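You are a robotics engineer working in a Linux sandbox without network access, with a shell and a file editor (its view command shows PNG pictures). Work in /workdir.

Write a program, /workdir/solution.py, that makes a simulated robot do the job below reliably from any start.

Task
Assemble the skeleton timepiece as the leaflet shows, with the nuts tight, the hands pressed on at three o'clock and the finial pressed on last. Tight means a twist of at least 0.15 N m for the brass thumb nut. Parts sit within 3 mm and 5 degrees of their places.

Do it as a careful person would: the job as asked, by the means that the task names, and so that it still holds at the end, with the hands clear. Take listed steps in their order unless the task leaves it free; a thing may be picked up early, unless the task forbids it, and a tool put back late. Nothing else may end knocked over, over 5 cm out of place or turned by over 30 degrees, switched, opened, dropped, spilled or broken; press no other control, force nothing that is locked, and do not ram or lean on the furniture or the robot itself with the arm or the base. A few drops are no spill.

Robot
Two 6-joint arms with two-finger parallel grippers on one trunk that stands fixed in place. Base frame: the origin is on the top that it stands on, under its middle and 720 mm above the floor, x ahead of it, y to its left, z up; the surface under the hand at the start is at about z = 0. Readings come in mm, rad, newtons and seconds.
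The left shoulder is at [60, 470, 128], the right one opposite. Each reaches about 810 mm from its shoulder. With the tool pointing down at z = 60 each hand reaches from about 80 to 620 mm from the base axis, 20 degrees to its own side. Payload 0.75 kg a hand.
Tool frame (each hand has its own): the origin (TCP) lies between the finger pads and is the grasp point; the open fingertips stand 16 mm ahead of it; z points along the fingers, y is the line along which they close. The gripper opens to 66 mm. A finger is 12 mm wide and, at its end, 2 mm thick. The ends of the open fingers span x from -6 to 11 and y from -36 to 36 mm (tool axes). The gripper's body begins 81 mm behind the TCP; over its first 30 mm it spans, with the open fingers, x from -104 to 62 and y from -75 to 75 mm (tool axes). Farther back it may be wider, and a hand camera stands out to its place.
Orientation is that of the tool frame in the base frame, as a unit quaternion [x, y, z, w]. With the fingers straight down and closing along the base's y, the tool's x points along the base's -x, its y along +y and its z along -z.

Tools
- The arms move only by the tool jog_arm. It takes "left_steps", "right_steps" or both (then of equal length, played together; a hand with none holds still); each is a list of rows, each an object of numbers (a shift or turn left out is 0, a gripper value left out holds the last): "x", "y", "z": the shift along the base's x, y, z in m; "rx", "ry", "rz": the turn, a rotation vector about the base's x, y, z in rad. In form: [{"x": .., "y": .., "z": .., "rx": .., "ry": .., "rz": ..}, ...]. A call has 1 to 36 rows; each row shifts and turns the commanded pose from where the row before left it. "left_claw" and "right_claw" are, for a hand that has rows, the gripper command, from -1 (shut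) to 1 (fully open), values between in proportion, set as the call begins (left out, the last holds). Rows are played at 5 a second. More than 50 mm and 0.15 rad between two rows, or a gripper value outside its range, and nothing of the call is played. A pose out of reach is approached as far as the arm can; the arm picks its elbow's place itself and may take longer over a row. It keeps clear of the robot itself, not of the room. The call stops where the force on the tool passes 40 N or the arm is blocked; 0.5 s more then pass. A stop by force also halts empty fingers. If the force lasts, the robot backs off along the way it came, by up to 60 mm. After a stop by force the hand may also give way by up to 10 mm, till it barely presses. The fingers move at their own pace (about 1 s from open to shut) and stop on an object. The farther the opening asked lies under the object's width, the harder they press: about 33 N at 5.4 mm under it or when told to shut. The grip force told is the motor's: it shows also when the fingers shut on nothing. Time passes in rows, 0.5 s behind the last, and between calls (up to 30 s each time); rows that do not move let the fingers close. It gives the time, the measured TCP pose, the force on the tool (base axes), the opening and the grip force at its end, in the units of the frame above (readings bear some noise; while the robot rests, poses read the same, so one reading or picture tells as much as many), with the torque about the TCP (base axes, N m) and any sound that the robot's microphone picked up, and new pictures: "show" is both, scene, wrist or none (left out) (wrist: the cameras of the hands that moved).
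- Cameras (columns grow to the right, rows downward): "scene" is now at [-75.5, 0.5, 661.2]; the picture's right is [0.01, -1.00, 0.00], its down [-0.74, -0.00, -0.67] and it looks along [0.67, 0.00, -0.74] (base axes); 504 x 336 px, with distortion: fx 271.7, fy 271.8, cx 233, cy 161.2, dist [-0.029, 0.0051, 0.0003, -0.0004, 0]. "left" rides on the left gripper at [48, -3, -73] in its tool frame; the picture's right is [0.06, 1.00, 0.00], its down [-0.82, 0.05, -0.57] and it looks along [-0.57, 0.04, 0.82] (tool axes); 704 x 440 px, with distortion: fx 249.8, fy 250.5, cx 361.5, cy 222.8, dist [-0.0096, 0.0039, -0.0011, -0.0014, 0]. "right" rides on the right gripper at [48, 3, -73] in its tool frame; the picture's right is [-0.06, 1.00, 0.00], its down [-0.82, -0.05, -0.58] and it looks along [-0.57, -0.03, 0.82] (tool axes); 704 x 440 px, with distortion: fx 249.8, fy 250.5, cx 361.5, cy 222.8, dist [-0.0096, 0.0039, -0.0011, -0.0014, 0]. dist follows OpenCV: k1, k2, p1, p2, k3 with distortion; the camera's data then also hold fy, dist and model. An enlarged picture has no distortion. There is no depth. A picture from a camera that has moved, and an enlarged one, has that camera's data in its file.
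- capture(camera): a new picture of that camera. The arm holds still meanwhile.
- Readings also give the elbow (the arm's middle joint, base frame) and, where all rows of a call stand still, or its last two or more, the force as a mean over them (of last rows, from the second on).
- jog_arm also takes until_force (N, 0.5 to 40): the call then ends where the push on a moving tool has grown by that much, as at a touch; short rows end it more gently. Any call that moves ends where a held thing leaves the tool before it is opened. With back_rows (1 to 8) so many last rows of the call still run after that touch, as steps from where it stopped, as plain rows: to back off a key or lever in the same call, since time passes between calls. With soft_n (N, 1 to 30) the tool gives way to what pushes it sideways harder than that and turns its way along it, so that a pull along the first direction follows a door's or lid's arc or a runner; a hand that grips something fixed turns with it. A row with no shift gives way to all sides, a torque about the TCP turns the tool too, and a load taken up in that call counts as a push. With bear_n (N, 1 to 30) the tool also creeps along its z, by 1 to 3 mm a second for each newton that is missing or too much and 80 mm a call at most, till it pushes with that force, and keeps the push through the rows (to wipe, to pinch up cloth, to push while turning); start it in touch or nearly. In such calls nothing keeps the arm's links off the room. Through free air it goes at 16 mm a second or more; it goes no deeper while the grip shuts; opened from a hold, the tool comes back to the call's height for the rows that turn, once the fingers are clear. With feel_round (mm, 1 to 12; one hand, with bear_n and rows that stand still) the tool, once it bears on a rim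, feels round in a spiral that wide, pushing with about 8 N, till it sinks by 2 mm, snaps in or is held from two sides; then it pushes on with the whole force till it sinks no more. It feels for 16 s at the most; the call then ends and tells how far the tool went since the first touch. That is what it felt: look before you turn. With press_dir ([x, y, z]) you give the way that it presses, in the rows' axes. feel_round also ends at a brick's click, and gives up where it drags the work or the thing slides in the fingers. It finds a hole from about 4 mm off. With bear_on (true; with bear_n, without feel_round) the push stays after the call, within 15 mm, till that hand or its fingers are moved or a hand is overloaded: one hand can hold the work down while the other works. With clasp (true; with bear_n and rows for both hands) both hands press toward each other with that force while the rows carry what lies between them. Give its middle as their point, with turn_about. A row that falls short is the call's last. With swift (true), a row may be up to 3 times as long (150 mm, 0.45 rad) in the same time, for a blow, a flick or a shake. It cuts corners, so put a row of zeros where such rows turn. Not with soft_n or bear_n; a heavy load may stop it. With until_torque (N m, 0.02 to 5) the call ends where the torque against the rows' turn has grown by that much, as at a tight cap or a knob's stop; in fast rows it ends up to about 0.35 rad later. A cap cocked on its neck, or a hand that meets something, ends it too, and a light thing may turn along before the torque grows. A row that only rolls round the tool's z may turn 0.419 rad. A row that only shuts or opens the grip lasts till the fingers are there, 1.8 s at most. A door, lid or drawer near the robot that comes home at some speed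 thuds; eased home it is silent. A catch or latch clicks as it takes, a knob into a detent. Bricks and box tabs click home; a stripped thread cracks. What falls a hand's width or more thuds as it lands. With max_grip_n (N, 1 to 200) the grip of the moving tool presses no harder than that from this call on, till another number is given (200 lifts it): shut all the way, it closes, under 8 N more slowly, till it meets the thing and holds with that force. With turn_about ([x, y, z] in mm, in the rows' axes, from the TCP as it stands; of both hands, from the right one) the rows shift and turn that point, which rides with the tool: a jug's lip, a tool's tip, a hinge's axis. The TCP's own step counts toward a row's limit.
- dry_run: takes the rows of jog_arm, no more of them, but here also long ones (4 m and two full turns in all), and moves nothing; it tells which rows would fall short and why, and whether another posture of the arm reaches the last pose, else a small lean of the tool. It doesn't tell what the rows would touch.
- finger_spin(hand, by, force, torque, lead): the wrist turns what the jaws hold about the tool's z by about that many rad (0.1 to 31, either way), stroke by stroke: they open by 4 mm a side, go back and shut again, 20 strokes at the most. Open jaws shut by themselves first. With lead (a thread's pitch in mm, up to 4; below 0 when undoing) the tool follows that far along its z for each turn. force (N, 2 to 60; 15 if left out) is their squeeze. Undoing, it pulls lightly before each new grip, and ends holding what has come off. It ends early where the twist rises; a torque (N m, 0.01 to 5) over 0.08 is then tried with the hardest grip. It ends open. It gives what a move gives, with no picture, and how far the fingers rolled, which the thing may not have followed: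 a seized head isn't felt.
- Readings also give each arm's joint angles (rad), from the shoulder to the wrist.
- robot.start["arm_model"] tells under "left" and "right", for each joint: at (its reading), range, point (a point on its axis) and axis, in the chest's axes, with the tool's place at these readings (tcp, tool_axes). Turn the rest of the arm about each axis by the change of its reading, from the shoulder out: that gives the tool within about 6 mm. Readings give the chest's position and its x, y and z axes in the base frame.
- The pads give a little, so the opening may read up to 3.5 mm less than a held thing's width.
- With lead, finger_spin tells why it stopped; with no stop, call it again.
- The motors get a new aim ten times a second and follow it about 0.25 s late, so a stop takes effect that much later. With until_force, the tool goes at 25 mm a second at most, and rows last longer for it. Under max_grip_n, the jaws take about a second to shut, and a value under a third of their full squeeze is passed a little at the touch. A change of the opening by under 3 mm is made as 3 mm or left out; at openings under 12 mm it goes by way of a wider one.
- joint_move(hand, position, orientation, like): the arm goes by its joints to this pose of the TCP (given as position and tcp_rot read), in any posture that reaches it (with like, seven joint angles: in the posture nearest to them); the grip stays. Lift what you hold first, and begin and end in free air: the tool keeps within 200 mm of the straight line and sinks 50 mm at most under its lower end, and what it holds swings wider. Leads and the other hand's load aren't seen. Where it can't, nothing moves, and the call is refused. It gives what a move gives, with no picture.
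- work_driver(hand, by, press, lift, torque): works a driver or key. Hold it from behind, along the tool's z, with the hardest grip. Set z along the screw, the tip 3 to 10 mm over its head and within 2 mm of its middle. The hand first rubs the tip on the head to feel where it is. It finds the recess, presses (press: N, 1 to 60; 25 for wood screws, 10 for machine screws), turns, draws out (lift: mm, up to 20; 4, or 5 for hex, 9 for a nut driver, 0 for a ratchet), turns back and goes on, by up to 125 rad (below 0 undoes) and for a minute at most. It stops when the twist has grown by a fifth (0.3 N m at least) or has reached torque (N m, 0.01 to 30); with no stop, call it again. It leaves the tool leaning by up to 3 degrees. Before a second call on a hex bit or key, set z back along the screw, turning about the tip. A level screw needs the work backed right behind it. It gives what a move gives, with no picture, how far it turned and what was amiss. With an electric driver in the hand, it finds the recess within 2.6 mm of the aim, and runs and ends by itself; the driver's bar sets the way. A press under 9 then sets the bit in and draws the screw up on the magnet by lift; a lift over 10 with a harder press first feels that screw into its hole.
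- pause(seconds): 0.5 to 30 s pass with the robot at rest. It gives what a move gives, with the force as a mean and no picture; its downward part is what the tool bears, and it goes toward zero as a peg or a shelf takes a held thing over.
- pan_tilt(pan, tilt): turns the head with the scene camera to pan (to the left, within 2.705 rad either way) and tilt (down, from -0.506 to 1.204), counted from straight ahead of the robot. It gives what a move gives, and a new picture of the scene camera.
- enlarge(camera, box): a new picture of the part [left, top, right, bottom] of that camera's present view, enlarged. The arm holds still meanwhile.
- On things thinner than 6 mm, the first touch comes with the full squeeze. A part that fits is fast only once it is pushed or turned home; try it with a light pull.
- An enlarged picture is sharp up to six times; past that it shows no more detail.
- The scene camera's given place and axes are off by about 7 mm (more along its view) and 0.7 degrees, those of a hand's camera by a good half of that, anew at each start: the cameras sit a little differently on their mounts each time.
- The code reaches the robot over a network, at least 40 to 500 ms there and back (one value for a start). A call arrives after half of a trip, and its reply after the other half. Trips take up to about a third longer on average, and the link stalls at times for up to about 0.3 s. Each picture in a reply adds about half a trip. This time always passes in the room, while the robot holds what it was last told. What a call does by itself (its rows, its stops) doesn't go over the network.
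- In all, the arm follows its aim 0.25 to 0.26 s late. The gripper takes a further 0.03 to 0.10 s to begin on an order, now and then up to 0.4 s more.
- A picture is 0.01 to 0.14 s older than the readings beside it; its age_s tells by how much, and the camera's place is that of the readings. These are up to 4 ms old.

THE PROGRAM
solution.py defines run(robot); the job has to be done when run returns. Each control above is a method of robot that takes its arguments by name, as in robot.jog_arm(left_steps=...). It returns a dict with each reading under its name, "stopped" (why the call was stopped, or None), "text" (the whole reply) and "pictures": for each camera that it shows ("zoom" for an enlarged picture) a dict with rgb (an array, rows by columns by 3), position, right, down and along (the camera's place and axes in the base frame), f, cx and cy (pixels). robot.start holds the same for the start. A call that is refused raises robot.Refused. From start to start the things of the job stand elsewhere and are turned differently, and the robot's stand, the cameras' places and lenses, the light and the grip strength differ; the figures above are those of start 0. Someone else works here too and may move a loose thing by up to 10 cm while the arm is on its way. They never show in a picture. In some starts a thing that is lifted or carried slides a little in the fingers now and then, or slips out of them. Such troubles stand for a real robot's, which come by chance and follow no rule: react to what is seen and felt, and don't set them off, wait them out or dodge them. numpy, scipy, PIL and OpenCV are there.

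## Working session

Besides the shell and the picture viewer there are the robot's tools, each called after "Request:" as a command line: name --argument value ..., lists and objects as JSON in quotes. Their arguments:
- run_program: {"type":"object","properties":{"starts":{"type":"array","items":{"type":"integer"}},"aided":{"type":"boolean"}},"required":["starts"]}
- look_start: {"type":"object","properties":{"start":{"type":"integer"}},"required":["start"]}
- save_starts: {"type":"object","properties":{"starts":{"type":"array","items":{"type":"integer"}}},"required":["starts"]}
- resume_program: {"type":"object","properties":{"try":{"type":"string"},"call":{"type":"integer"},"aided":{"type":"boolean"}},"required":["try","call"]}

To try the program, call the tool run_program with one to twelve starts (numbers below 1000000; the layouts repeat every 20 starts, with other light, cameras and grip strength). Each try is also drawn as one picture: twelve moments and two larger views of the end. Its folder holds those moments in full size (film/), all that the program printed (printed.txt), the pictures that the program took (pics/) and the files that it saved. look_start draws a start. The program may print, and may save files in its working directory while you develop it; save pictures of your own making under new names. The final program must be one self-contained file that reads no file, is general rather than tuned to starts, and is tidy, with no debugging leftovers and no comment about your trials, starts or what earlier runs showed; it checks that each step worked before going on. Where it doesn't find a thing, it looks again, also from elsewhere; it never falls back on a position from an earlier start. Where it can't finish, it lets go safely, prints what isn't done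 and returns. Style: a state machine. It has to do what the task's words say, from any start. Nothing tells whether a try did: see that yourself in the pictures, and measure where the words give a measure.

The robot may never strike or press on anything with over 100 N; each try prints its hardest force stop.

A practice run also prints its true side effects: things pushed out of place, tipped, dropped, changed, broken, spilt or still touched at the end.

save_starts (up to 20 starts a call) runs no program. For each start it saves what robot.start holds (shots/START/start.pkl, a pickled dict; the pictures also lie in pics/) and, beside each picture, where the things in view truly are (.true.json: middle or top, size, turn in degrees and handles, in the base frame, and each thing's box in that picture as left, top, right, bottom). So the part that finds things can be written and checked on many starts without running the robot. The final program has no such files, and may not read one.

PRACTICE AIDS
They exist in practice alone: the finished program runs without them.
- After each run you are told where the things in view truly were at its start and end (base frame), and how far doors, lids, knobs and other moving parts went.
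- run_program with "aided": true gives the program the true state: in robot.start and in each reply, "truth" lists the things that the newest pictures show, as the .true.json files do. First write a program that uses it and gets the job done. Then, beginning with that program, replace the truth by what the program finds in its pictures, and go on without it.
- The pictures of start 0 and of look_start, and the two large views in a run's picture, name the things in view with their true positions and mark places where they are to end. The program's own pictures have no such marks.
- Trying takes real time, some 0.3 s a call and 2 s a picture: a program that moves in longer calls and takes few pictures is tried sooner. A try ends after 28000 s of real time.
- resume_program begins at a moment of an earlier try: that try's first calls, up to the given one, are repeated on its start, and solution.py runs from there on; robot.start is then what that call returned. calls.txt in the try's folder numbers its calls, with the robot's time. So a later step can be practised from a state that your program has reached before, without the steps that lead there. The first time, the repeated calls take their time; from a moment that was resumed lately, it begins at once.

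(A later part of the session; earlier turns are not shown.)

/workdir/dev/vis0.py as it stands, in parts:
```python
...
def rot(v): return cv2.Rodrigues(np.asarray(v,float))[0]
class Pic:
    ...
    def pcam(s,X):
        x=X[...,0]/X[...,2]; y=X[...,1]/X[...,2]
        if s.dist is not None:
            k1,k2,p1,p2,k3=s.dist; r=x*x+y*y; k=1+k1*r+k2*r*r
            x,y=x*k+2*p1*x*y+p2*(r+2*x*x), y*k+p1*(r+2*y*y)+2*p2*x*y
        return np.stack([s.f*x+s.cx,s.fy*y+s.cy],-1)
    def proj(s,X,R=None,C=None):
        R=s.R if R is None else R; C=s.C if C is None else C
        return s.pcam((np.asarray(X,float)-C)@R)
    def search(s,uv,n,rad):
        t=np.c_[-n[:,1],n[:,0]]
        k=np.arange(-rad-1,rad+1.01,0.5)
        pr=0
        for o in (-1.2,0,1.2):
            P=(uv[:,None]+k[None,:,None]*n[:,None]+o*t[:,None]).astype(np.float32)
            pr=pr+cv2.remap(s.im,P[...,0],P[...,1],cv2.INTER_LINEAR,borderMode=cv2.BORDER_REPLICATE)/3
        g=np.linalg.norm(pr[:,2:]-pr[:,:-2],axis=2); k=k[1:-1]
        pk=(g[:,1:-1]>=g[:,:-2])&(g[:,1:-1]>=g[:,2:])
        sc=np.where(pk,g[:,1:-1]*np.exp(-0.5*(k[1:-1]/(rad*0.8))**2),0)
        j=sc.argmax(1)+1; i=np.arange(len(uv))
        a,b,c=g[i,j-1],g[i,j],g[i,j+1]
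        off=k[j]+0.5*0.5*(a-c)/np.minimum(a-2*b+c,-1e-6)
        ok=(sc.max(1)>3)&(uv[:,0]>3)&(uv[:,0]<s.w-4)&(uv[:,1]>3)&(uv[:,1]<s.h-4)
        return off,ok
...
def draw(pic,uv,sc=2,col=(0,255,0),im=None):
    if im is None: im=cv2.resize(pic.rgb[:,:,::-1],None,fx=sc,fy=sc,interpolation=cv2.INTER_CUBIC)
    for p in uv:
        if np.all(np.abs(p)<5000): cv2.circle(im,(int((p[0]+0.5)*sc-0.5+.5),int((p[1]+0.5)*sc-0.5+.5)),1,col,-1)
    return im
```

View /workdir/view/m.png

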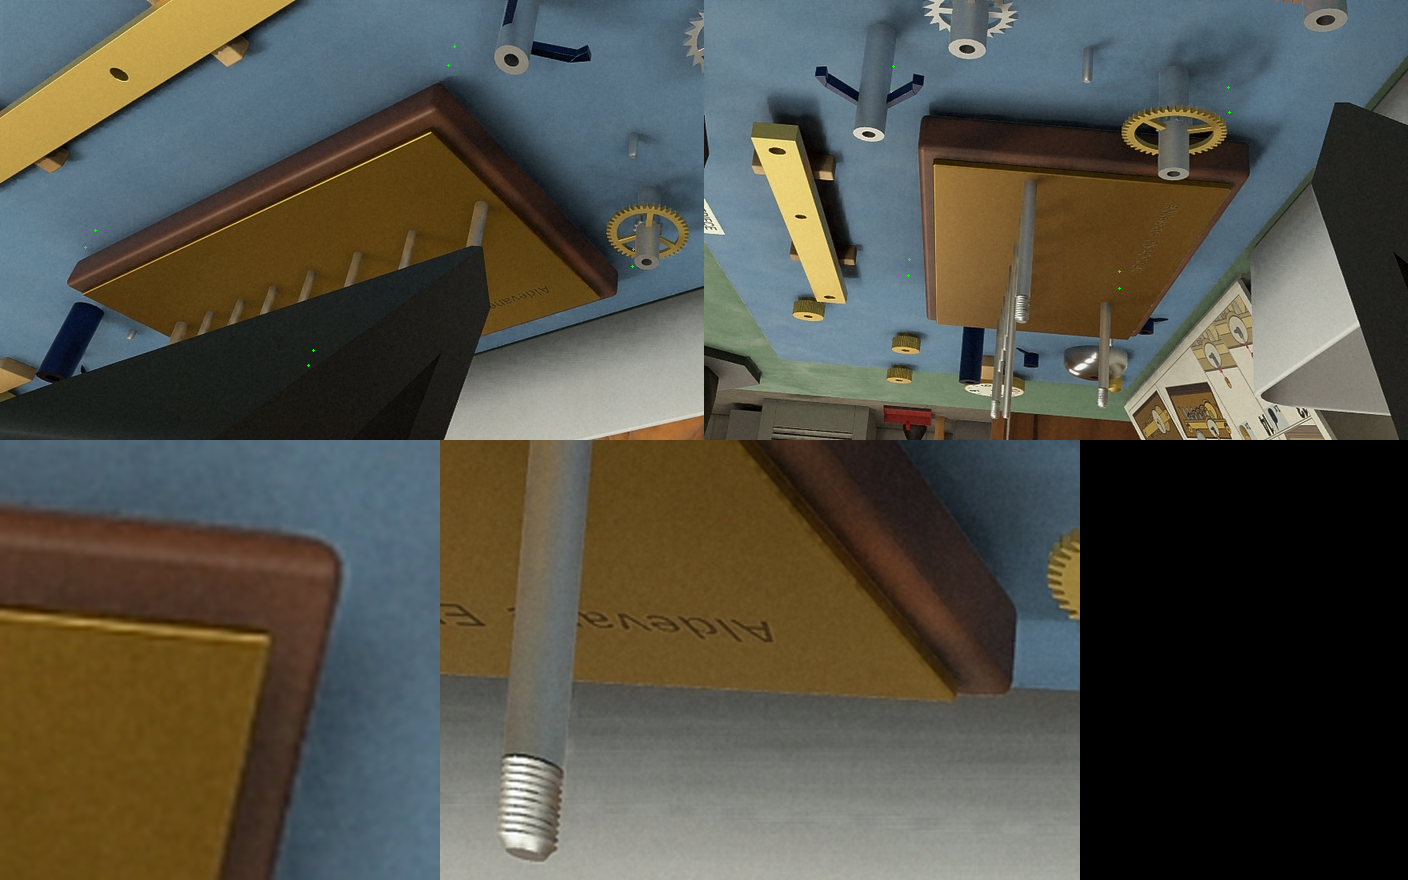

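```bash
cd /workdir; cat > dev/geo2.py <<'E'
import sys; sys.path.insert(0,'dev')
from vis0 import *
import scipy.sparse as sp
log=pickle.load(open('runs/008_start0/log.pkl','rb'))
# geometry in base frame, start 0
G=dict(hx=72.5,hy=135,r=3,zb=24,bx=67.5,by=130,zt=26,px=396,r4=2,r6=3,bellx=456,belly=-50,y0=114,y1=73,y2=35,y3=2,y4=-27,y5=-53,y6=-79,y7=-110,h=66,hc=126,hs=90,hb=98,rt4=1.2,rt6=2.2)
names=list(G); 
def cyl_sil(A,B,r,C,n,side):
    A,B=np.array(A,float),np.array(B,float); a=(B-A)/np.linalg.norm(B-A)
    v=C-A; v=v-a*(v@a); d=np.linalg.norm(v); v/=d; w=np.cross(a,v)
    o=v*r/d+side*w*np.sqrt(1-(r/d)**2)
    return A+(B-A)*np.linspace(0,1,n)[:,None]+r*o, np.tile(a,(n,1))
def model(g,C,C0):
    X=[];T=[];K=[]
    c=np.array([418.,0,0])
    for ax,sg in ((0,-1),(0,1),(1,-1),(1,1)):
        o=np.zeros(3); o[ax]=sg; t=np.zeros(3); t[1-ax]=1
        h=(g['hx'],g['hy']); b=(g['bx'],g['by'])
        out=(C0-c)@o>(72.5,135)[ax]
        z=10+g['r'] if out else g['zb']-g['r']
        n=30 if ax==0 else 18
        A=c+o*(h[ax]-g['r'])-t*((72.5,135)[1-ax]-8)+[0,0,z]; B=A+2*t*((72.5,135)[1-ax]-8)
        side=np.sign(np.cross(t,C0-A)@o)
        x,tt=cyl_sil(A,B,g['r'],C,n,side)
        if out or (C0[2]-26)/abs((C0-c)@o-(72.5,135)[ax])>0.7:
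            X.append(x);T.append(tt);K+=[0]*n
        out=(C0-c)@o>(67.5,130)[ax]
        if out or (C0[2]-26)/abs((C0-c)@o-(72.5,135)[ax])>0.9:
            A=c+o*b[ax]-t*((67.5,130)[1-ax]-5)+[0,0,g['zb'] if out else g['zt']]
            X.append(A+t*np.linspace(0,2*((67.5,130)[1-ax]-5),n)[:,None]);T.append(np.tile(t,(n,1)));K+=[1]*n
    pins=[(g['px'],g['y%d'%i],g['r6'] if i in(0,7) else g['r4'],g['hs'] if i in(0,7) else g['hc'] if i==2 else g['h'],g['rt6'] if i in(0,7) else g['rt4']) for i in range(8)]+[(g['bellx'],g['belly'],g['r6'],g['hb'],g['rt6'])]
    for i,(x,y,r,h,rt) in enumerate(pins):
        for side in(-1,1):
            a,b=cyl_sil([x,y,30],[x,y,h-(12 if i in(0,7,8) else 3)],r,C,8,side); X.append(a);T.append(b);K+=[2]*8
        v=np.array([x,y,h])-C0
        if np.hypot(v[0],v[1])>0.8*abs(v[2]):
            th=np.arctan2(v[1],v[0])+np.array([-.5,0,.5])
            X.append(np.c_[x+rt*np.cos(th),y+rt*np.sin(th),th*0+h]);T.append(np.c_[-np.sin(th),np.cos(th),th*0]);K+=[3]*3
            th=th+np.pi
            X.append(np.c_[x+r*np.cos(th),y+r*np.sin(th),th*0+g['zt']]);T.append(np.c_[-np.sin(th),np.cos(th),th*0]);K+=[4]*3
    return np.vstack(X),np.vstack(T),np.array(K)
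def coarse(p):
    im=p.im+4; warm=np.log(im[...,0]/im[...,2]); 
    s=np.clip(warm/0.25,-1,1)*(im.sum(2)>110)
    s=cv2.GaussianBlur(s.astype(np.float32),(0,0),p.f/250)
    def ring(hx,hy,z): 
        t=np.linspace(-1,1,20); return np.vstack([np.c_[418+sg*hx+0*t,t*hy,z+0*t] for sg in(-1,1)]+[np.c_[418+t[::2]*hx,sg*hy+0*t[::2],z+0*t[::2]] for sg in(-1,1)])
    I=ring(68,131,20); O=ring(80,143,14)
    best=None
    def score(W):
        Rs=Rot.from_rotvec(W).as_matrix()@p.R0
        def val(X):
            uv=p.pcam(np.einsum('nj,kji->kni',X-p.C0,Rs)); u=np.round(uv[...,0]).astype(int); v=np.round(uv[...,1]).astype(int)
            ok=(u>=0)&(u<p.w)&(v>=0)&(v<p.h)
            return (s[np.clip(v,0,p.h-1),np.clip(u,0,p.w-1)]*ok).sum(1)
        return val(I)-val(O)
    g=np.radians(np.arange(-7,7.1,0.7)); W=np.stack(np.meshgrid(g,g,g),-1).reshape(-1,3)
    w=W[score(W).argmax()]; p.R=rot(w)@p.R0
def assoc(p,g,rad):
    X,T,K=model(g,p.C,p.C)
    uv=p.proj(X); t=p.proj(X+0.1*T)-uv; t/=np.linalg.norm(t,axis=1)[:,None]; n=np.c_[-t[:,1],t[:,0]]
    off,ok=p.search(uv,n,rad)
    p.A=(uv+off[:,None]*n,n,ok,p.C.copy(),K)
def res(p,g,x,kinds):
    m,n,ok,C0,K=p.A
    C=p.C+x[3:]; X,_,_=model(g,C,C0)
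    return (((p.proj(X,rot(x[:3])@p.R,C)-m)*n).sum(1)*(ok&np.isin(K,kinds)))
def fit(p,g,rads,kinds,sc=0.7):
    for rad in rads:
        assoc(p,g,rad)
        r=least_squares(lambda x:np.r_[res(p,g,x,kinds),(p.C+x[3:]-p.C0)/15],np.zeros(6),loss='cauchy',f_scale=max(sc,rad/6),x_scale=[.01]*3+[1]*3,max_nfev=12)
        p.R=rot(r.x[:3])@p.R; p.C=p.C+r.x[3:]
def joint(P,g,free,kinds,rad,sc):
    for p in P: assoc(p,g,rad)
    for it in range(4):
        H=np.zeros((len(free),len(free))); b=np.zeros(len(free)); S=[]
        for p in P:
            r=res(p,g,np.zeros(6),kinds); w=1/(1+(r/sc)**2)
            Jp=np.stack([(res(p,g,np.eye(6)[i]*(1e-5 if i<3 else 1e-3),kinds)-r)/(1e-5 if i<3 else 1e-3) for i in range(6)],1)
            Jg=np.stack([(res(p,{**g,k:g[k]+1e-3},np.zeros(6),kinds)-r)/1e-3 for k in free],1)
            A=np.linalg.inv(Jp.T@(Jp*w[:,None])+1e-3*np.eye(6)); B=Jp.T@(Jg*w[:,None]); c=Jp.T@(w*r)
            H+=Jg.T@(Jg*w[:,None])-B.T@A@B; b+=Jg.T@(w*r)-B.T@A@c; S.append((A,B,c))
        d=-np.linalg.solve(H+0.05*np.eye(len(free)),b)
        for k,v in zip(free,d): g[k]+=v
        for p,(A,B,c) in zip(P,S):
            x=-A@(c+B@d); p.R=rot(x[:3])@p.R; p.C=p.C+x[3:]
if __name__=='__main__':
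    P=[]
    for e in log:
        if e['tag'].endswith('_plate'):
            p=Pic(e['pic']); p.tag=e['tag']; p.read=e['read']; p.side=e['side']; coarse(p); fit(p,G,[16,10,6],[0]); P.append(p)
    joint(P,G,['zb','r'],[0],4,.7)
    joint(P,G,['zb','r','bx','by','zt'],[0,1],5,.7)
    print(G)
    joint(P,G,['zb','r','bx','by','zt'],[0,1],3,.5)
    print({k:round(v,2) for k,v in G.items()})
    ims=[]
    for p in P:
        r=res(p,G,np.zeros(6),[0,1]); r=r[r!=0]
        print(p.tag,(p.C-p.C0).round(1),np.degrees(Rot.from_matrix(p.R@p.R0.T).as_rotvec()).round(2),len(r),np.median(abs(r)).round(2))
    pickle.dump((P,G),open('dev/geo2.pkl','wb'))
    for i in (0,4,7,22): ims.append(draw(P[i],P[i].proj(model(G,P[i].C,P[i].C)[0]),1)[:440])
    cv2.imwrite('view/m.png',np.vstack([np.hstack(ims[:2]),np.hstack(ims[2:])]))
E
time python3 dev/geo2.py
```

```text
{'hx': 72.5, 'hy': 135, 'r': np.float64(7.031703450106257), 'zb': np.float64(29.4096861204094), 'bx': np.float64(67.15573231599066), 'by': np.float64(128.56936157896095), 'zt': np.float64(26.82664353185471), 'px': 396, 'r4': 2, 'r6': 3, 'bellx': 456, 'belly': -50, 'y0': 114, 'y1': 73, 'y2': 35, 'y3': 2, 'y4': -27, 'y5': -53, 'y6': -79, 'y7': -110, 'h': 66, 'hc': 126, 'hs': 90, 'hb': 98, 'rt4': 1.2, 'rt6': 2.2}
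{'hx': 72.5, 'hy': 135, 'r': np.float64(nan), 'zb': np.float64(nan), 'bx': np.float64(nan), 'by': np.float64(nan), 'zt': np.float64(nan), 'px': 396, 'r4': 2, 'r6': 3, 'bellx': 456, 'belly': -50, 'y0': 114, 'y1': 73, 'y2': 35, 'y3': 2, 'y4': -27, 'y5': -53, 'y6': -79, 'y7': -110, 'h': 66, 'hc': 126, 'hs': 90, 'hb': 98, 'rt4': 1.2, 'rt6': 2.2}/workdir/dev/geo2.py:11: RuntimeWarning: invalid value encountered in sqrt
  o=v*r/d+side*w*np.sqrt(1-(r/d)**2)
numpy/linalg/_linalg.py:2431: RuntimeWarning: invalid value encountered in det
  r = _umath_linalg.det(a, signature=signature)
Traceback (most recent call last):
  File "/workdir/dev/geo2.py", line 100, in <module>
    print(p.tag,(p.C-p.C0).round(1),np.degrees(Rot.from_matrix(p.R@p.R0.T).as_rotvec()).round(2),len(r),np.median(abs(r)).round(2))
                                               ~~~~~~~~~~~~~~~^^^^^^^^^^^^
  File "scipy/spatial/transform/_rotation.pyx", line 1159, in scipy.spatial.transform._rotation.Rotation.from_matrix
numpy.linalg.LinAlgError: SVD did not converge

real	0m40.950s
user	0m40.301s
sys	0m0.796s
```

View /workdir/view/m.png

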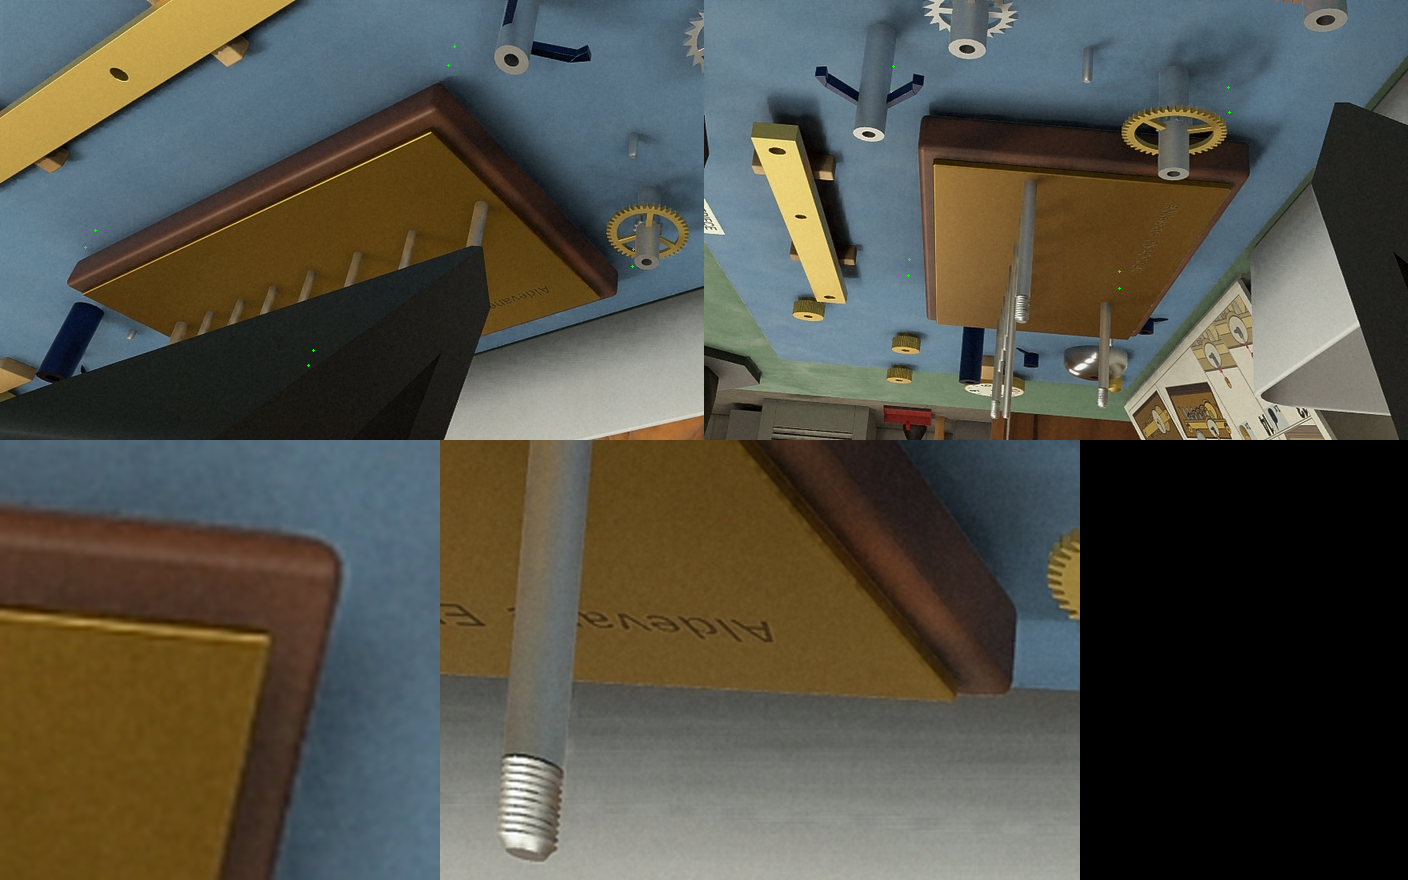

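```bash
cd /workdir; python3 - <<'E'
import re
s=open('dev/vis0.py').read()
s=s.replace("def search(s,uv,n,rad):","def search(s,uv,n,rad,feat=None):")
s=s.replace("g=np.linalg.norm(pr[:,2:]-pr[:,:-2],axis=2); k=k[1:-1]","""d=pr[:,2:]-pr[:,:-2]; g=np.linalg.norm(d,axis=2); k=k[1:-1]
        if feat is not None:
            gf=np.einsum('nkc,nc->nk',d,feat); g=np.where(np.abs(feat).sum(1)[:,None]>0,np.maximum(gf,0),g)""")
s=s.replace("ok=(sc.max(1)>3)","ok=(sc.max(1)>2)")
open('dev/vis0.py','w').write(s)
s=open('dev/geo2.py').read()
s=s.replace("X=[];T=[];K=[]","X=[];T=[];K=[];O=[]")
s=s.replace("X.append(x);T.append(tt);K+=[0]*n","X.append(x);T.append(np.cross([0,0,1],o)+0*tt);K+=[0]*n")
s=s.replace("T.append(np.tile(t,(n,1)));K+=[1]*n","T.append(np.tile(np.cross([0,0,1],o),(n,1)));K+=[1]*n")
s=s.replace("off,ok=p.search(uv,n,rad)","""F=np.zeros((len(K),3)); F[K==0]=[-.7,0,.7]; F[K==1]=[0,-.7,.7]
    off,ok=p.search(uv,n,rad,F)
    if len(uv): 
        u=np.clip(np.round(uv).astype(int),0,[p.w-1,p.h-1]); ok&=p.im[u[:,1],u[:,0]].sum(1)>110""")
s=s.replace("zb=24,bx=67.5,by=130,zt=26","zb=24,bx=66.5,by=129,zt=26")
s=s.replace("r=3,","r=2.5,")
s=s.replace("fit(p,G,[16,10,6],[0])","fit(p,G,[16,10,6],[0,1])")
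s=s.replace("    joint(P,G,['zb','r'],[0],4,.7)\n","")
s=s.replace("joint(P,G,['zb','r','bx','by','zt'],[0,1],5,.7)","for p in P: print(p.tag,(p.C-p.C0).round(1),np.degrees(Rot.from_matrix(p.R@p.R0.T).as_rotvec()).round(2))\n    pickle.dump((P,G),open('dev/geo2.pkl','wb')); ims=[draw(P[i],P[i].proj(model(G,P[i].C,P[i].C)[0]),1)[:440] for i in (0,4,7,22)]; cv2.imwrite('view/m.png',np.vstack([np.hstack(ims[:2]),np.hstack(ims[2:])])); sys.exit()")
open('dev/geo2.py','w').write(s)
E
time python3 dev/geo2.py
```

```text
left0_plate [-8.  -4.2 -7.1] [ 1.57 -0.46  1.4 ]
left1_plate [-7.  -4.2 -6.6] [ 1.72 -0.49  0.91]
left2_plate [-7.6 -4.  -7. ] [ 1.54 -0.4   1.4 ]
left3_plate [-12.2  -6.6  -4.7] [ 2.01 -1.18  1.3 ]
left4_plate [ 1.5 -0.2 -7.8] [-0.03 -0.58  0.25]
left5_plate [  4.6 -53.1 -56. ] [ 5.49 -3.27  2.77]
left6_plate [-10.    4.7  -6.3] [ 1.91 -0.13  0.23]
left7_plate [-21.2  10.8 -15.2] [ 1.75 -3.27 -0.34]
left8_plate [-10.9   5.5  -3.8] [ 2.04 -1.62  0.82]
left9_plate [ 2.  -3.2 -5.1] [0.81 0.37 0.94]
left10_plate [-37.7  -2.8 -15.1] [ 2.33 -6.19  1.01]
left11_plate [  7.7 -83.  -47.6] [ 0.98 -1.79 -0.54]
left12_plate [ 10.  -30.5 -21.4] [ 1.44  6.83 -0.5 ]
left13_plate [ 27.8   1.8 -17.2] [-1.08  1.05 -1.89]
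left14_plate [-7.7 -4.  -7. ] [ 1.69 -0.73  0.86]
left15_plate [-32.5  -3.3 -41.3] [ 1.3  -8.58  1.08]
left16_plate [-11.1  -3.5  -5.7] [ 1.81 -0.74  0.52]
left17_plate [-8.2 -4.7 -6.9] [ 1.78 -0.75  0.87]
right0_plate [ 3.7 -0.5 -3.1] [1.25 2.42 2.14]
right1_plate [ 0.9 -0.4 -4.1] [1.88 2.   1.46]
right2_plate [ 3.5 -0.6 -3.2] [1.31 2.3  2.1 ]
right3_plate [-4.3  2.  -3.4] [0.85 1.82 1.38]
right4_plate [ 8.2 -2.7 -6.4] [-0.18  3.43  0.16]
right5_plate [-15.4  29.3 -47.9] [-0.28 -5.31  0.1 ]
right6_plate [  7.5 -18.5 -12.9] [4.46 2.33 2.46]
right7_plate [-5.6  0.5 -9.8] [ 2.38 -1.27  0.52]
right8_plate [-25.9  -3.2 -11.8] [ 1.62 -1.96  1.39]
right9_plate [ 74.7 -29.1   3.3] [ 7.36 15.2   2.37]
right10_plate [-6.   1.2 -1.6] [0.86 1.56 1.32]
right11_plate [-11.  101.7   5. ] [-4.59 -2.84 -3.23]
right12_plate [  7.8   2.6 -16.5] [2.64 4.02 0.29]
right13_plate [-52.8  -0.1  16.1] [-3.3  -1.4  -4.53]
right14_plate [ 0.7 -0.3 -4.5] [1.9  2.04 1.35]
right15_plate [ -4.4  -4.6 -12.2] [2.81 0.45 1.19]
right16_plate [ 46.7 -17.7  11.7] [ 5.1  13.3   1.22]
right17_plate [ 0.9 -0.4 -4.4] [1.89 2.07 1.38]
real	0m21.654s
user	0m20.702s
sys	0m1.095s
```

View /workdir/view/m.png

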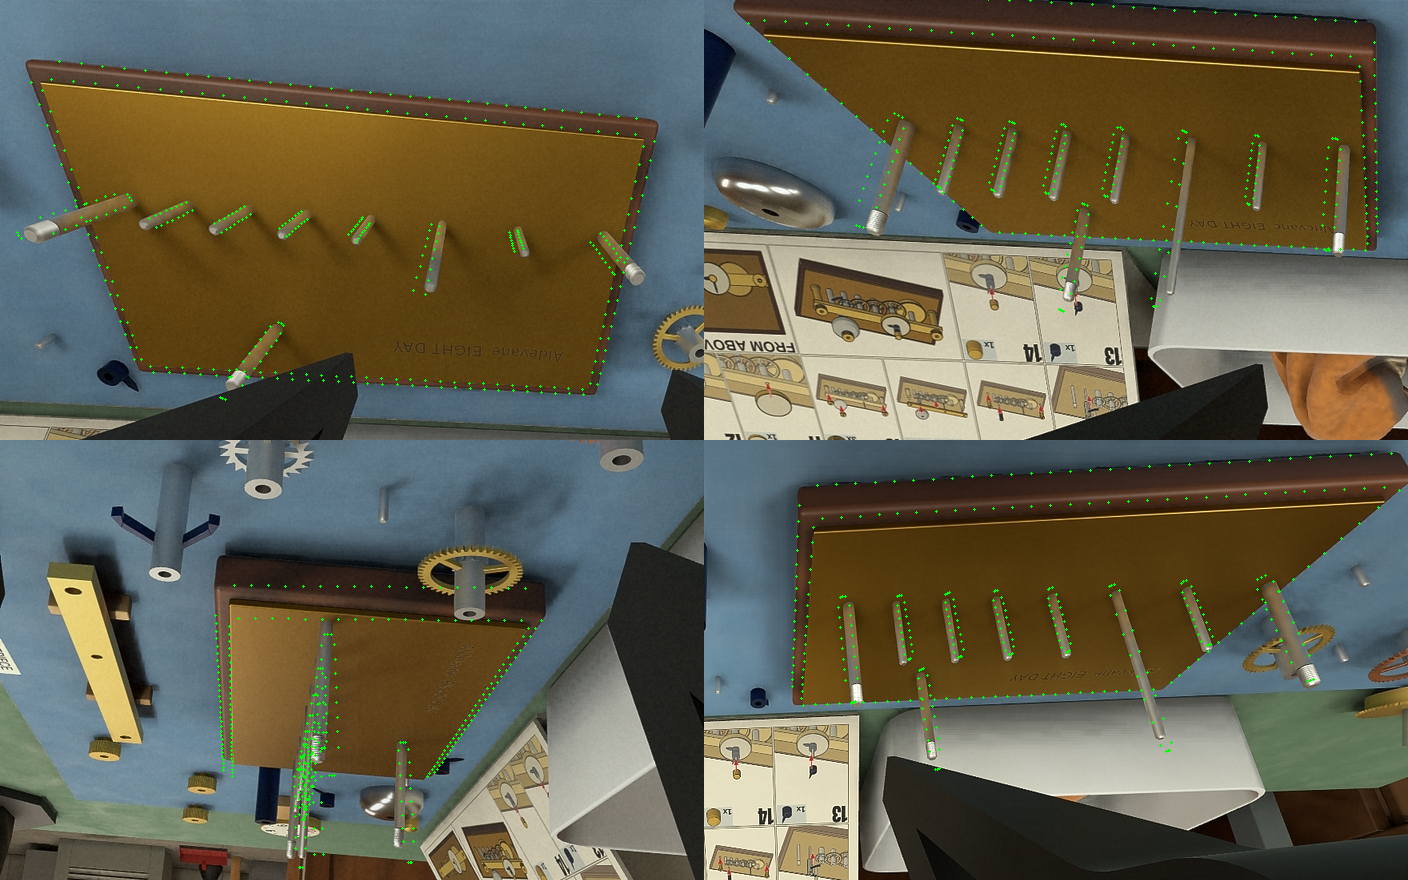

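```bash
cd /workdir; cat > dev/geo3.py <<'E'
import sys; sys.path.insert(0,'dev')
from geo2 import *
P,g=pickle.load(open('dev/geo2.pkl','rb'))
obs={0:((0,0),[(127,201),(185,206),(246,212),(305,216),(371,222),(441,227),(519,232),(604,237),(277,329)],[(34,235),(145,223),(215,230),(283,234),(357,240),(430,288),(525,253),(637,277),(232,384)],[(41,83),(645,139),(594,389),None]),
4:((704,0),[(904,123),(958,126),(1011,129),(1065,132),(1125,136),(1190,140),(1262,144),(1343,148),(1085,210)],[(873,233),(942,193),(997,196),(1053,199),(1115,203),(1170,293),(1256,209),(1338,253),(1068,299)],[(765,35),(1361,72),(1367,250),(985,232)]),
22:((704,440),[(849,604),(897,603),(946,601),(997,599),(1053,596),(1118,594),(1189,590),(1270,587),(922,673)],[(857,700),(903,663),(954,661),(1007,659),(1066,656),(1161,738),(1208,649),(1310,684),(932,757)],[(814,532),(1385,502),(1152,688),(806,702)])}
free=['bx','zt','px','bellx','belly']+['y%d'%i for i in range(8)]+['h','hs','hb']
def f(x):
    G2={**g,**dict(zip(free,x))}; out=[]
    pins=[(G2['px'],G2['y%d'%i],G2['hs'] if i in(0,7) else G2['hc'] if i==2 else G2['h']) for i in range(7,-1,-1)]+[(G2['bellx'],G2['belly'],G2['hb'])]
    for k,(i,(o,ft,tp,cs)) in enumerate(obs.items()):
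        p=P[i]; y=x[len(free)+6*k:][:6]; R=rot(y[:3])@p.R0; C=p.C0+y[3:]
        X=[(a,b,G2['zt']) for a,b,c in pins]+pins+[(418+a*G2['bx'],b*G2['by'],G2['zt']) for a,b in((-1,-1),(-1,1),(1,1),(1,-1))]
        U=ft+tp+cs; m=[u is not None for u in U]
        out.append((p.proj(np.array(X)[m],R,C)-(np.array([u for u in U if u])-o)).ravel())
    return np.concatenate(out)
r=least_squares(f,np.r_[[g[k] for k in free],np.zeros(18)],loss='soft_l1')
g.update(zip(free,r.x)); print({k:round(float(v),1) for k,v in g.items()}, r.x[len(free):].reshape(3,6).round(3), np.abs(r.fun).mean())
g['zb']=g['zt']-2
good=[]
for p in P:
    p.C=p.C0.copy(); coarse(p); fit(p,g,[16,10,6],[0,1]); 
    if np.linalg.norm(p.C-p.C0)<20: fit(p,g,[6,4],[0,1,2]); good.append(p)
print(len(good))
allf=[k for k in g if k not in('hx','hy','hc')]
for rad,sc in ((4,1),(3,.5),(2,.4)):
    joint(good,g,allf,[0,1,2,3,4],rad,sc); print({k:round(float(v),2) for k,v in g.items()})
for p in good:
    r=res(p,g,np.zeros(6),[0,1,2]); r=r[r!=0]
    print(p.tag,(p.C-p.C0).round(1),np.degrees(Rot.from_matrix(p.R@p.R0.T).as_rotvec()).round(2),len(r),np.median(abs(r)).round(2))
pickle.dump((P,g),open('dev/geo3.pkl','wb')); ims=[draw(P[i],P[i].proj(model(g,P[i].C,P[i].C)[0]),1)[:440] for i in (0,4,7,22)]; cv2.imwrite('view/m.png',np.vstack([np.hstack(ims[:2]),np.hstack(ims[2:])]))
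E
sed -i 's/I=ring(68,131,20); O=ring(80,143,14)/I=ring(68,131,26); O=ring(80,143,18)/' dev/geo2.py
time python3 dev/geo3.py
```

```text
{'hx': 72.5, 'hy': 135.0, 'r': 2.5, 'zb': 24.0, 'bx': 65.7, 'by': 129.0, 'zt': 35.6, 'px': 396.0, 'r4': 2.0, 'r6': 3.0, 'bellx': 456.1, 'belly': -51.0, 'y0': 118.6, 'y1': 75.4, 'y2': 37.6, 'y3': 3.5, 'y4': -27.1, 'y5': -54.6, 'y6': -81.5, 'y7': -108.3, 'h': 75.4, 'hc': 126.0, 'hs': 98.5, 'hb': 98.9, 'rt4': 1.2, 'rt6': 2.2} [[ 3.000e-02 -2.000e-03  2.400e-02 -7.199e+00 -5.376e+00  3.213e+00]
 [ 9.000e-03 -3.400e-02  1.300e-02 -8.491e+00 -4.283e+00 -2.369e+00]
 [-1.700e-02  3.800e-02 -6.000e-03 -2.492e+00 -4.160e-01  1.883e+00]] 1.0212278754008208
34Traceback (most recent call last):
  File "/workdir/dev/geo3.py", line 27, in <module>
    joint(good,g,allf,[0,1,2,3,4],rad,sc); print({k:round(float(v),2) for k,v in g.items()})
    ~~~~~^^^^^^^^^^^^^^^^^^^^^^^^^^^^^^^^
  File "/workdir/dev/geo2.py", line 81, in joint
    r=res(p,g,np.zeros(6),kinds); w=1/(1+(r/sc)**2)
  File "/workdir/dev/geo2.py", line 70, in res
    return (((p.proj(X,rot(x[:3])@p.R,C)-m)*n).sum(1)*(ok&np.isin(K,kinds)))
              ~~~~~~~~~~~~~~~~~~~~~~~~~~^~
ValueError: operands could not be broadcast together with shapes (360,2) (366,2) 

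real	0m36.711s
user	0m36.120s
sys	0m0.760s
```

```bash
cd /workdir; sed -i 's/v=np.array(\[x,y,h\])-C0/v=np.array([396 if i<8 else 456,[118,75,37,3,-27,-54,-81,-108,-51][i],90])-C0/' dev/geo2.py; sed -i 's/\[x,y,30\],\[x,y,h-(12/[x,y,40],[x,y,h-(12/' dev/geo2.py; sed -i "s/(C0\[2\]-26)/(C0[2]-36)/g" dev/geo2.py; time python3 dev/geo3.py
```

```text
{'hx': 72.5, 'hy': 135.0, 'r': 2.5, 'zb': 24.0, 'bx': 65.7, 'by': 129.0, 'zt': 35.6, 'px': 396.0, 'r4': 2.0, 'r6': 3.0, 'bellx': 456.1, 'belly': -51.0, 'y0': 118.6, 'y1': 75.4, 'y2': 37.6, 'y3': 3.5, 'y4': -27.1, 'y5': -54.6, 'y6': -81.5, 'y7': -108.3, 'h': 75.4, 'hc': 126.0, 'hs': 98.5, 'hb': 98.9, 'rt4': 1.2, 'rt6': 2.2} [[ 3.000e-02 -2.000e-03  2.400e-02 -7.199e+00 -5.376e+00  3.213e+00]
 [ 9.000e-03 -3.400e-02  1.300e-02 -8.491e+00 -4.283e+00 -2.369e+00]
 [-1.700e-02  3.800e-02 -6.000e-03 -2.492e+00 -4.160e-01  1.883e+00]] 1.0212278754008208
34
{'hx': 72.5, 'hy': 135.0, 'r': 5.91, 'zb': 34.26, 'bx': 65.29, 'by': 128.05, 'zt': 36.0, 'px': 395.93, 'r4': 1.97, 'r6': 2.98, 'bellx': 456.18, 'belly': -50.28, 'y0': 118.44, 'y1': 75.26, 'y2': 38.12, 'y3': 3.94, 'y4': -26.24, 'y5': -53.35, 'y6': -80.45, 'y7': -106.54, 'h': 75.84, 'hc': 126.0, 'hs': 98.55, 'hb': 98.55, 'rt4': 1.12, 'rt6': 2.72}
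{'hx': 72.5, 'hy': 135.0, 'r': 6.22, 'zb': 34.23, 'bx': 65.27, 'by': 128.02, 'zt': 35.7, 'px': 395.95, 'r4': 1.99, 'r6': 3.0, 'bellx': 456.18, 'belly': -50.24, 'y0': 118.43, 'y1': 75.25, 'y2': 38.13, 'y3': 3.98, 'y4': -26.17, 'y5': -53.26, 'y6': -80.36, 'y7': -106.43, 'h': 75.89, 'hc': 126.0, 'hs': 98.72, 'hb': 98.14, 'rt4': 0.85, 'rt6': 2.78}
{'hx': 72.5, 'hy': 135.0, 'r': 6.3, 'zb': 34.2, 'bx': 65.27, 'by': 128.01, 'zt': 35.56, 'px': 395.96, 'r4': 2.0, 'r6': 3.0, 'bellx': 456.18, 'belly': -50.22, 'y0': 118.41, 'y1': 75.23, 'y2': 38.13, 'y3': 3.99, 'y4': -26.15, 'y5': -53.23, 'y6': -80.34, 'y7': -106.41, 'h': 75.86, 'hc': 126.0, 'hs': 98.99, 'hb': 98.25, 'rt4': 0.74, 'rt6': 2.49}
left0_plate [-7.6 -4.1  0.4] [ 1.53 -0.4   1.38] 318 0.15
left1_plate [-6.4 -3.7  0.6] [ 1.55 -0.38  0.9 ] 322 0.17
left2_plate [-7.8 -3.9  0.2] [ 1.46 -0.45  1.39] 326 0.14
left3_plate [-6.  -3.4  0.3] [ 1.36 -0.57  1.09] 332 0.11
left4_plate [-5.5 -3.3 -2.9] [ 0.23 -1.54  0.68] 213 0.16
left5_plate [-5.3 11.5 -3.7] [ 0.12 -0.09 -0.25] 111 0.13
left6_plate [-6.5  7.5  0.3] [1.81 0.49 0.25] 261 0.23
left7_plate [-6.6 -2.8 -8.1] [ 1.33  1.02 -0.44] 222 0.37
left8_plate [-4.5  7.3  3.8] [ 2.03 -0.49  0.79] 284 0.16
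left9_plate [ 1.5 -5.8  0.9] [1.23 0.21 1.04] 112 0.1
left10_plate [-7.5  0.8  2.4] [ 1.82 -0.29  0.92] 155 0.12
left11_plate [  3.6  -2.4 -10.8] [-0.39  3.14 -1.53] 173 0.51
left12_plate [-2.4  9.  -2.3] [ 1.54  1.46 -0.45] 278 0.28
left14_plate [-5.8 -3.7  1. ] [ 1.59 -0.35  0.84] 317 0.17
left15_plate [-6.3 -3.9 -0.5] [ 1.34 -0.97  0.99] 235 0.14
left16_plate [-6.5 -2.6  0.4] [ 1.47 -0.21  0.42] 313 0.12
left17_plate [-5.9 -3.7  0.9] [ 1.6  -0.33  0.81] 318 0.17
right0_plate [ 3.6 -1.   4. ] [1.39 2.38 2.13] 306 0.13
right1_plate [3.3 0.8 3.9] [1.81 2.47 1.45] 311 0.14
right2_plate [ 4.  -1.1  3.9] [1.46 2.38 2.13] 314 0.13
right3_plate [2.4 0.9 3.4] [1.21 2.68 1.49] 324 0.1
right4_plate [ 1.4  0.3 -0. ] [-0.49  2.62 -0.25] 230 0.15
right5_plate [-3.8  1.   4.3] [1.02 2.14 0.67] 94 0.06
right7_plate [-2.8 -2.4  2.7] [ 2.34 -0.87  0.52] 272 0.22
right8_plate [-4.3 -3.4  1.3] [1.52 2.19 1.34] 289 0.14
right9_plate [ 7.5 -1.2  4.4] [1.88 2.35 1.64] 131 0.11
right10_plate [-0.5  0.4  3. ] [1.6  2.46 1.47] 173 0.14
right11_plate [  2.  -15.7  -2. ] [ 3.45 -1.08  0.99] 205 0.62
right12_plate [-2.7 -3.6  8.1] [ 2.07 -0.8   0.42] 253 0.22
right13_plate [11.2 22.4 -5.7] [-0.09  2.66 -0.06] 54 0.22
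right14_plate [2.9 1.1 4. ] [1.76 2.48 1.33] 292 0.13
right15_plate [2.9 1.1 5.1] [1.57 2.04 1.04] 310 0.14
right16_plate [2.8 0.6 0.7] [1.37 3.2  0.94] 191 0.15
right17_plate [2.9 1.1 3.9] [1.76 2.47 1.35] 297 0.12
real	1m4.858s
user	1m3.864s
sys	0m1.160s
```

View /workdir/view/m.png

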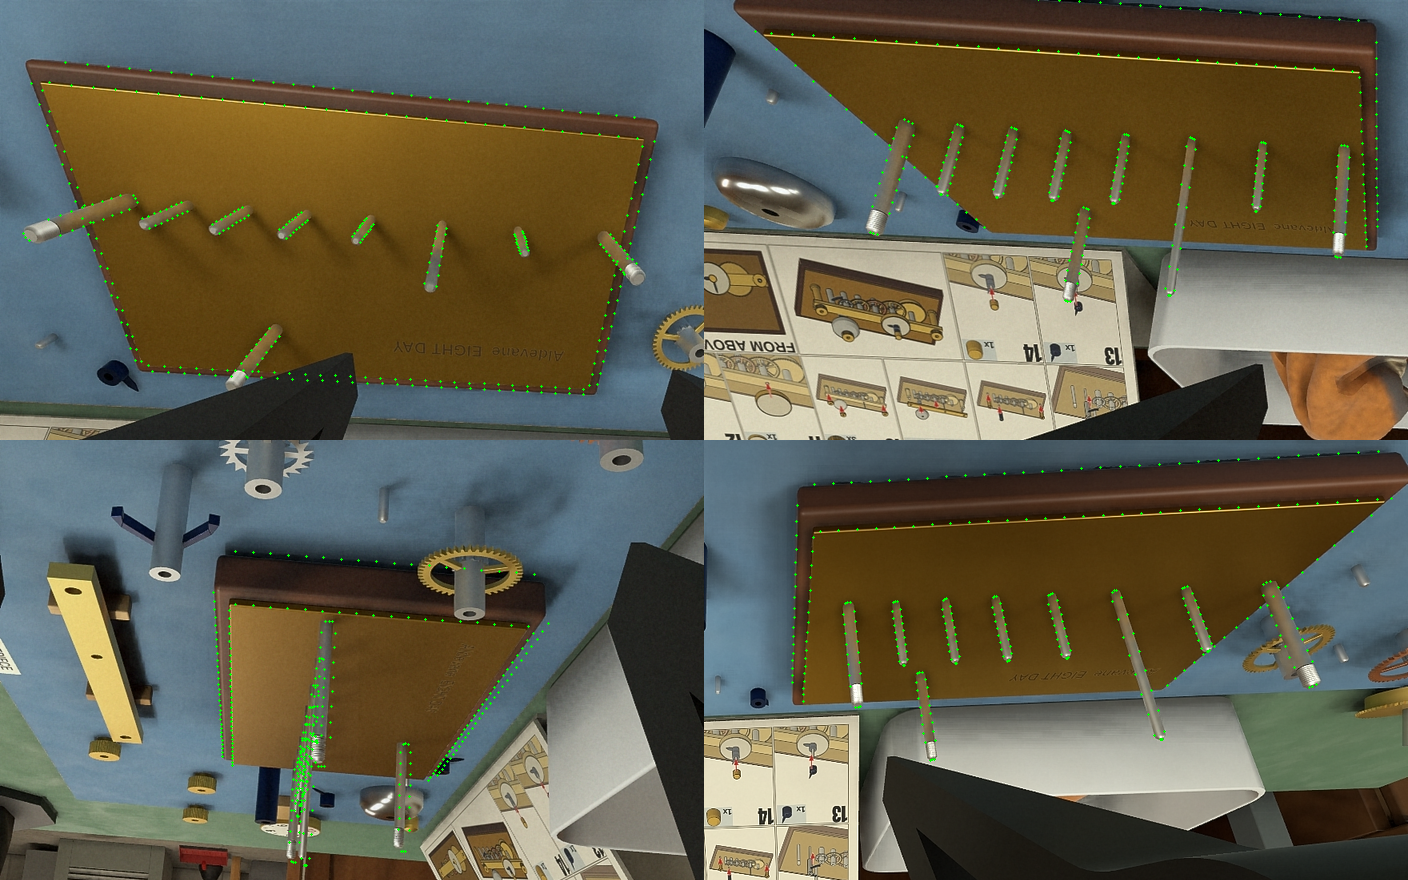

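```bash
cd /workdir
cat > dev/geo4.py <<'E'
import sys; sys.path.insert(0,'dev')
import geo2
from geo2 import *
P,g=pickle.load(open('dev/geo3.pkl','rb'))
src=open('dev/geo2.py').read()
src=src[src.index('def model'):src.index('def coarse')].replace("z=10+g['r'] if out else g['zb']-g['r']","rr=g['rb'] if out else g['r']; z=10+rr if out else g['zb']-rr").replace("(h[ax]-g['r'])","(h[ax]-rr)").replace("cyl_sil(A,B,g['r']","cyl_sil(A,B,rr")
exec(src,geo2.__dict__)
g.update(px=396,bellx=456,belly=-50,rb=4,r=4,zt=36,r4=2,r6=3,h=76,hs=98.5,hb=98.5,**{'y%d'%i:v for i,v in enumerate([118,75,38,4,-26,-53,-80,-106])})
good=[p for p in P if np.linalg.norm(p.C-p.C0)<14 and p.tag not in('left7_plate','left11_plate','left5_plate')]
for e in log:
    if e['tag'].endswith('_side'):
        p=Pic(e['pic']); p.tag=e['tag']; p.read=e['read']; p.side=e['side']; q=P[4]
        p.R=q.R@q.R0.T@p.R0; p.C=p.C0+q.C-q.C0
        def sc(w):
            X,T,K=geo2.model(g,p.C,p.C); uv=np.round(p.proj(X[K==2],rot(w)@p.R)).astype(int); ok=(uv>=0).all(1)&(uv<[p.w,p.h]).all(1)
            return gm[uv[ok,1],uv[ok,0]].sum()
        gm=cv2.GaussianBlur(np.abs(cv2.Sobel(p.im[...,2],cv2.CV_32F,1,0)),(0,0),1.5)
        best=max(((sc(p.R@np.radians([0,a,b])),a,b) for a in np.arange(-1.5,1.5,.1) for b in np.arange(-1,1.1,.5)))
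        p.R=rot(p.R@np.radians([0,best[1],best[2]]))@p.R
        fit(p,g,[6,4],[2]); fit(p,g,[12,8,4],[0,1,2,3,4]); 
        print(p.tag,(p.C-p.C0).round(1),np.degrees(Rot.from_matrix(p.R@p.R0.T).as_rotvec()).round(2))
        good.append(p)
for p in good: fit(p,g,[3],[1,2])
free=['hx','hy','r','rb','zb','bx','by','zt','h','hs','hb','rt4','rt6','r4','r6']
for rad,sc in ((4,1),(3,.5),(2,.4),(2,.4)):
    joint(good,g,free,[0,1,2,3,4],rad,sc); print({k:round(float(g[k]),2) for k in free})
joint(good,g,free+['px','bellx','belly']+['y%d'%i for i in range(1,7)],[0,1,2,3,4],rad,sc); print({k:round(float(g[k]),2) for k in g})
pickle.dump((good,g),open('dev/geo4.pkl','wb'))
a=[draw(p,p.proj(geo2.model(g,p.C,p.C)[0]),1)[:440] for p in (good[-8],good[-3])]; cv2.imwrite('view/m.png',np.hstack(a))
E
time python3 dev/geo4.py
```

```text
pin114_side [-6.9 -7.1  4.8] [ 0.88 -0.66  1.08]
pin75_side [-2.8 -5.1 -1.8] [ 0.11 -1.3   0.21]
pin35_side [-3.1 -5.2 -1.8] [ 0.07 -1.33  0.2 ]
pin-5_side [-3.2 -5.3 -2.1] [ 0.05 -1.38  0.2 ]
pin-40_side [-3.7 -5.5 -1.9] [ 0.07 -1.37  0.3 ]
pin-75_side [-3.4 -6.2  0.5] [ 0.37 -1.09  0.35]
pin-114_side [-5.2 -3.9 -3.6] [-0.5  -1.73  0.33]
bellpin_side [-4.4 -4.9 -2.3] [-0.05 -1.56  0.38]
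{'hx': 72.33, 'hy': 134.55, 'r': 6.38, 'rb': 7.8, 'zb': 34.58, 'bx': 65.05, 'by': 127.54, 'zt': 36.08, 'h': 76.42, 'hs': 99.05, 'hb': 98.63, 'rt4': 0.66, 'rt6': 2.55, 'r4': 1.99, 'r6': 2.99}
{'hx': 72.33, 'hy': 134.52, 'r': 6.33, 'rb': 7.99, 'zb': 34.6, 'bx': 65.05, 'by': 127.53, 'zt': 36.05, 'h': 76.32, 'hs': 99.24, 'hb': 98.59, 'rt4': 0.72, 'rt6': 2.51, 'r4': 2.0, 'r6': 2.99}
{'hx': 72.34, 'hy': 134.53, 'r': 6.33, 'rb': 8.14, 'zb': 34.62, 'bx': 65.06, 'by': 127.54, 'zt': 36.04, 'h': 76.24, 'hs': 99.36, 'hb': 98.62, 'rt4': 0.79, 'rt6': 2.46, 'r4': 2.01, 'r6': 2.99}
{'hx': 72.35, 'hy': 134.54, 'r': 6.39, 'rb': 8.19, 'zb': 34.6, 'bx': 65.07, 'by': 127.55, 'zt': 35.98, 'h': 76.19, 'hs': 99.42, 'hb': 98.66, 'rt4': 0.78, 'rt6': 2.38, 'r4': 2.01, 'r6': 2.99}
{'hx': 72.36, 'hy': 134.56, 'r': 6.42, 'zb': 34.62, 'bx': 65.07, 'by': 127.57, 'zt': 35.97, 'px': 396.0, 'r4': 2.01, 'r6': 2.99, 'bellx': 456.02, 'belly': -50.01, 'y0': 118.0, 'y1': 75.02, 'y2': 38.02, 'y3': 4.02, 'y4': -26.0, 'y5': -53.0, 'y6': -80.02, 'y7': -106.0, 'h': 76.18, 'hc': 126.0, 'hs': 99.47, 'hb': 98.7, 'rt4': 0.79, 'rt6': 2.34, 'rb': 8.31}
real	0m54.212s
user	0m53.772s
sys	0m0.620s
```

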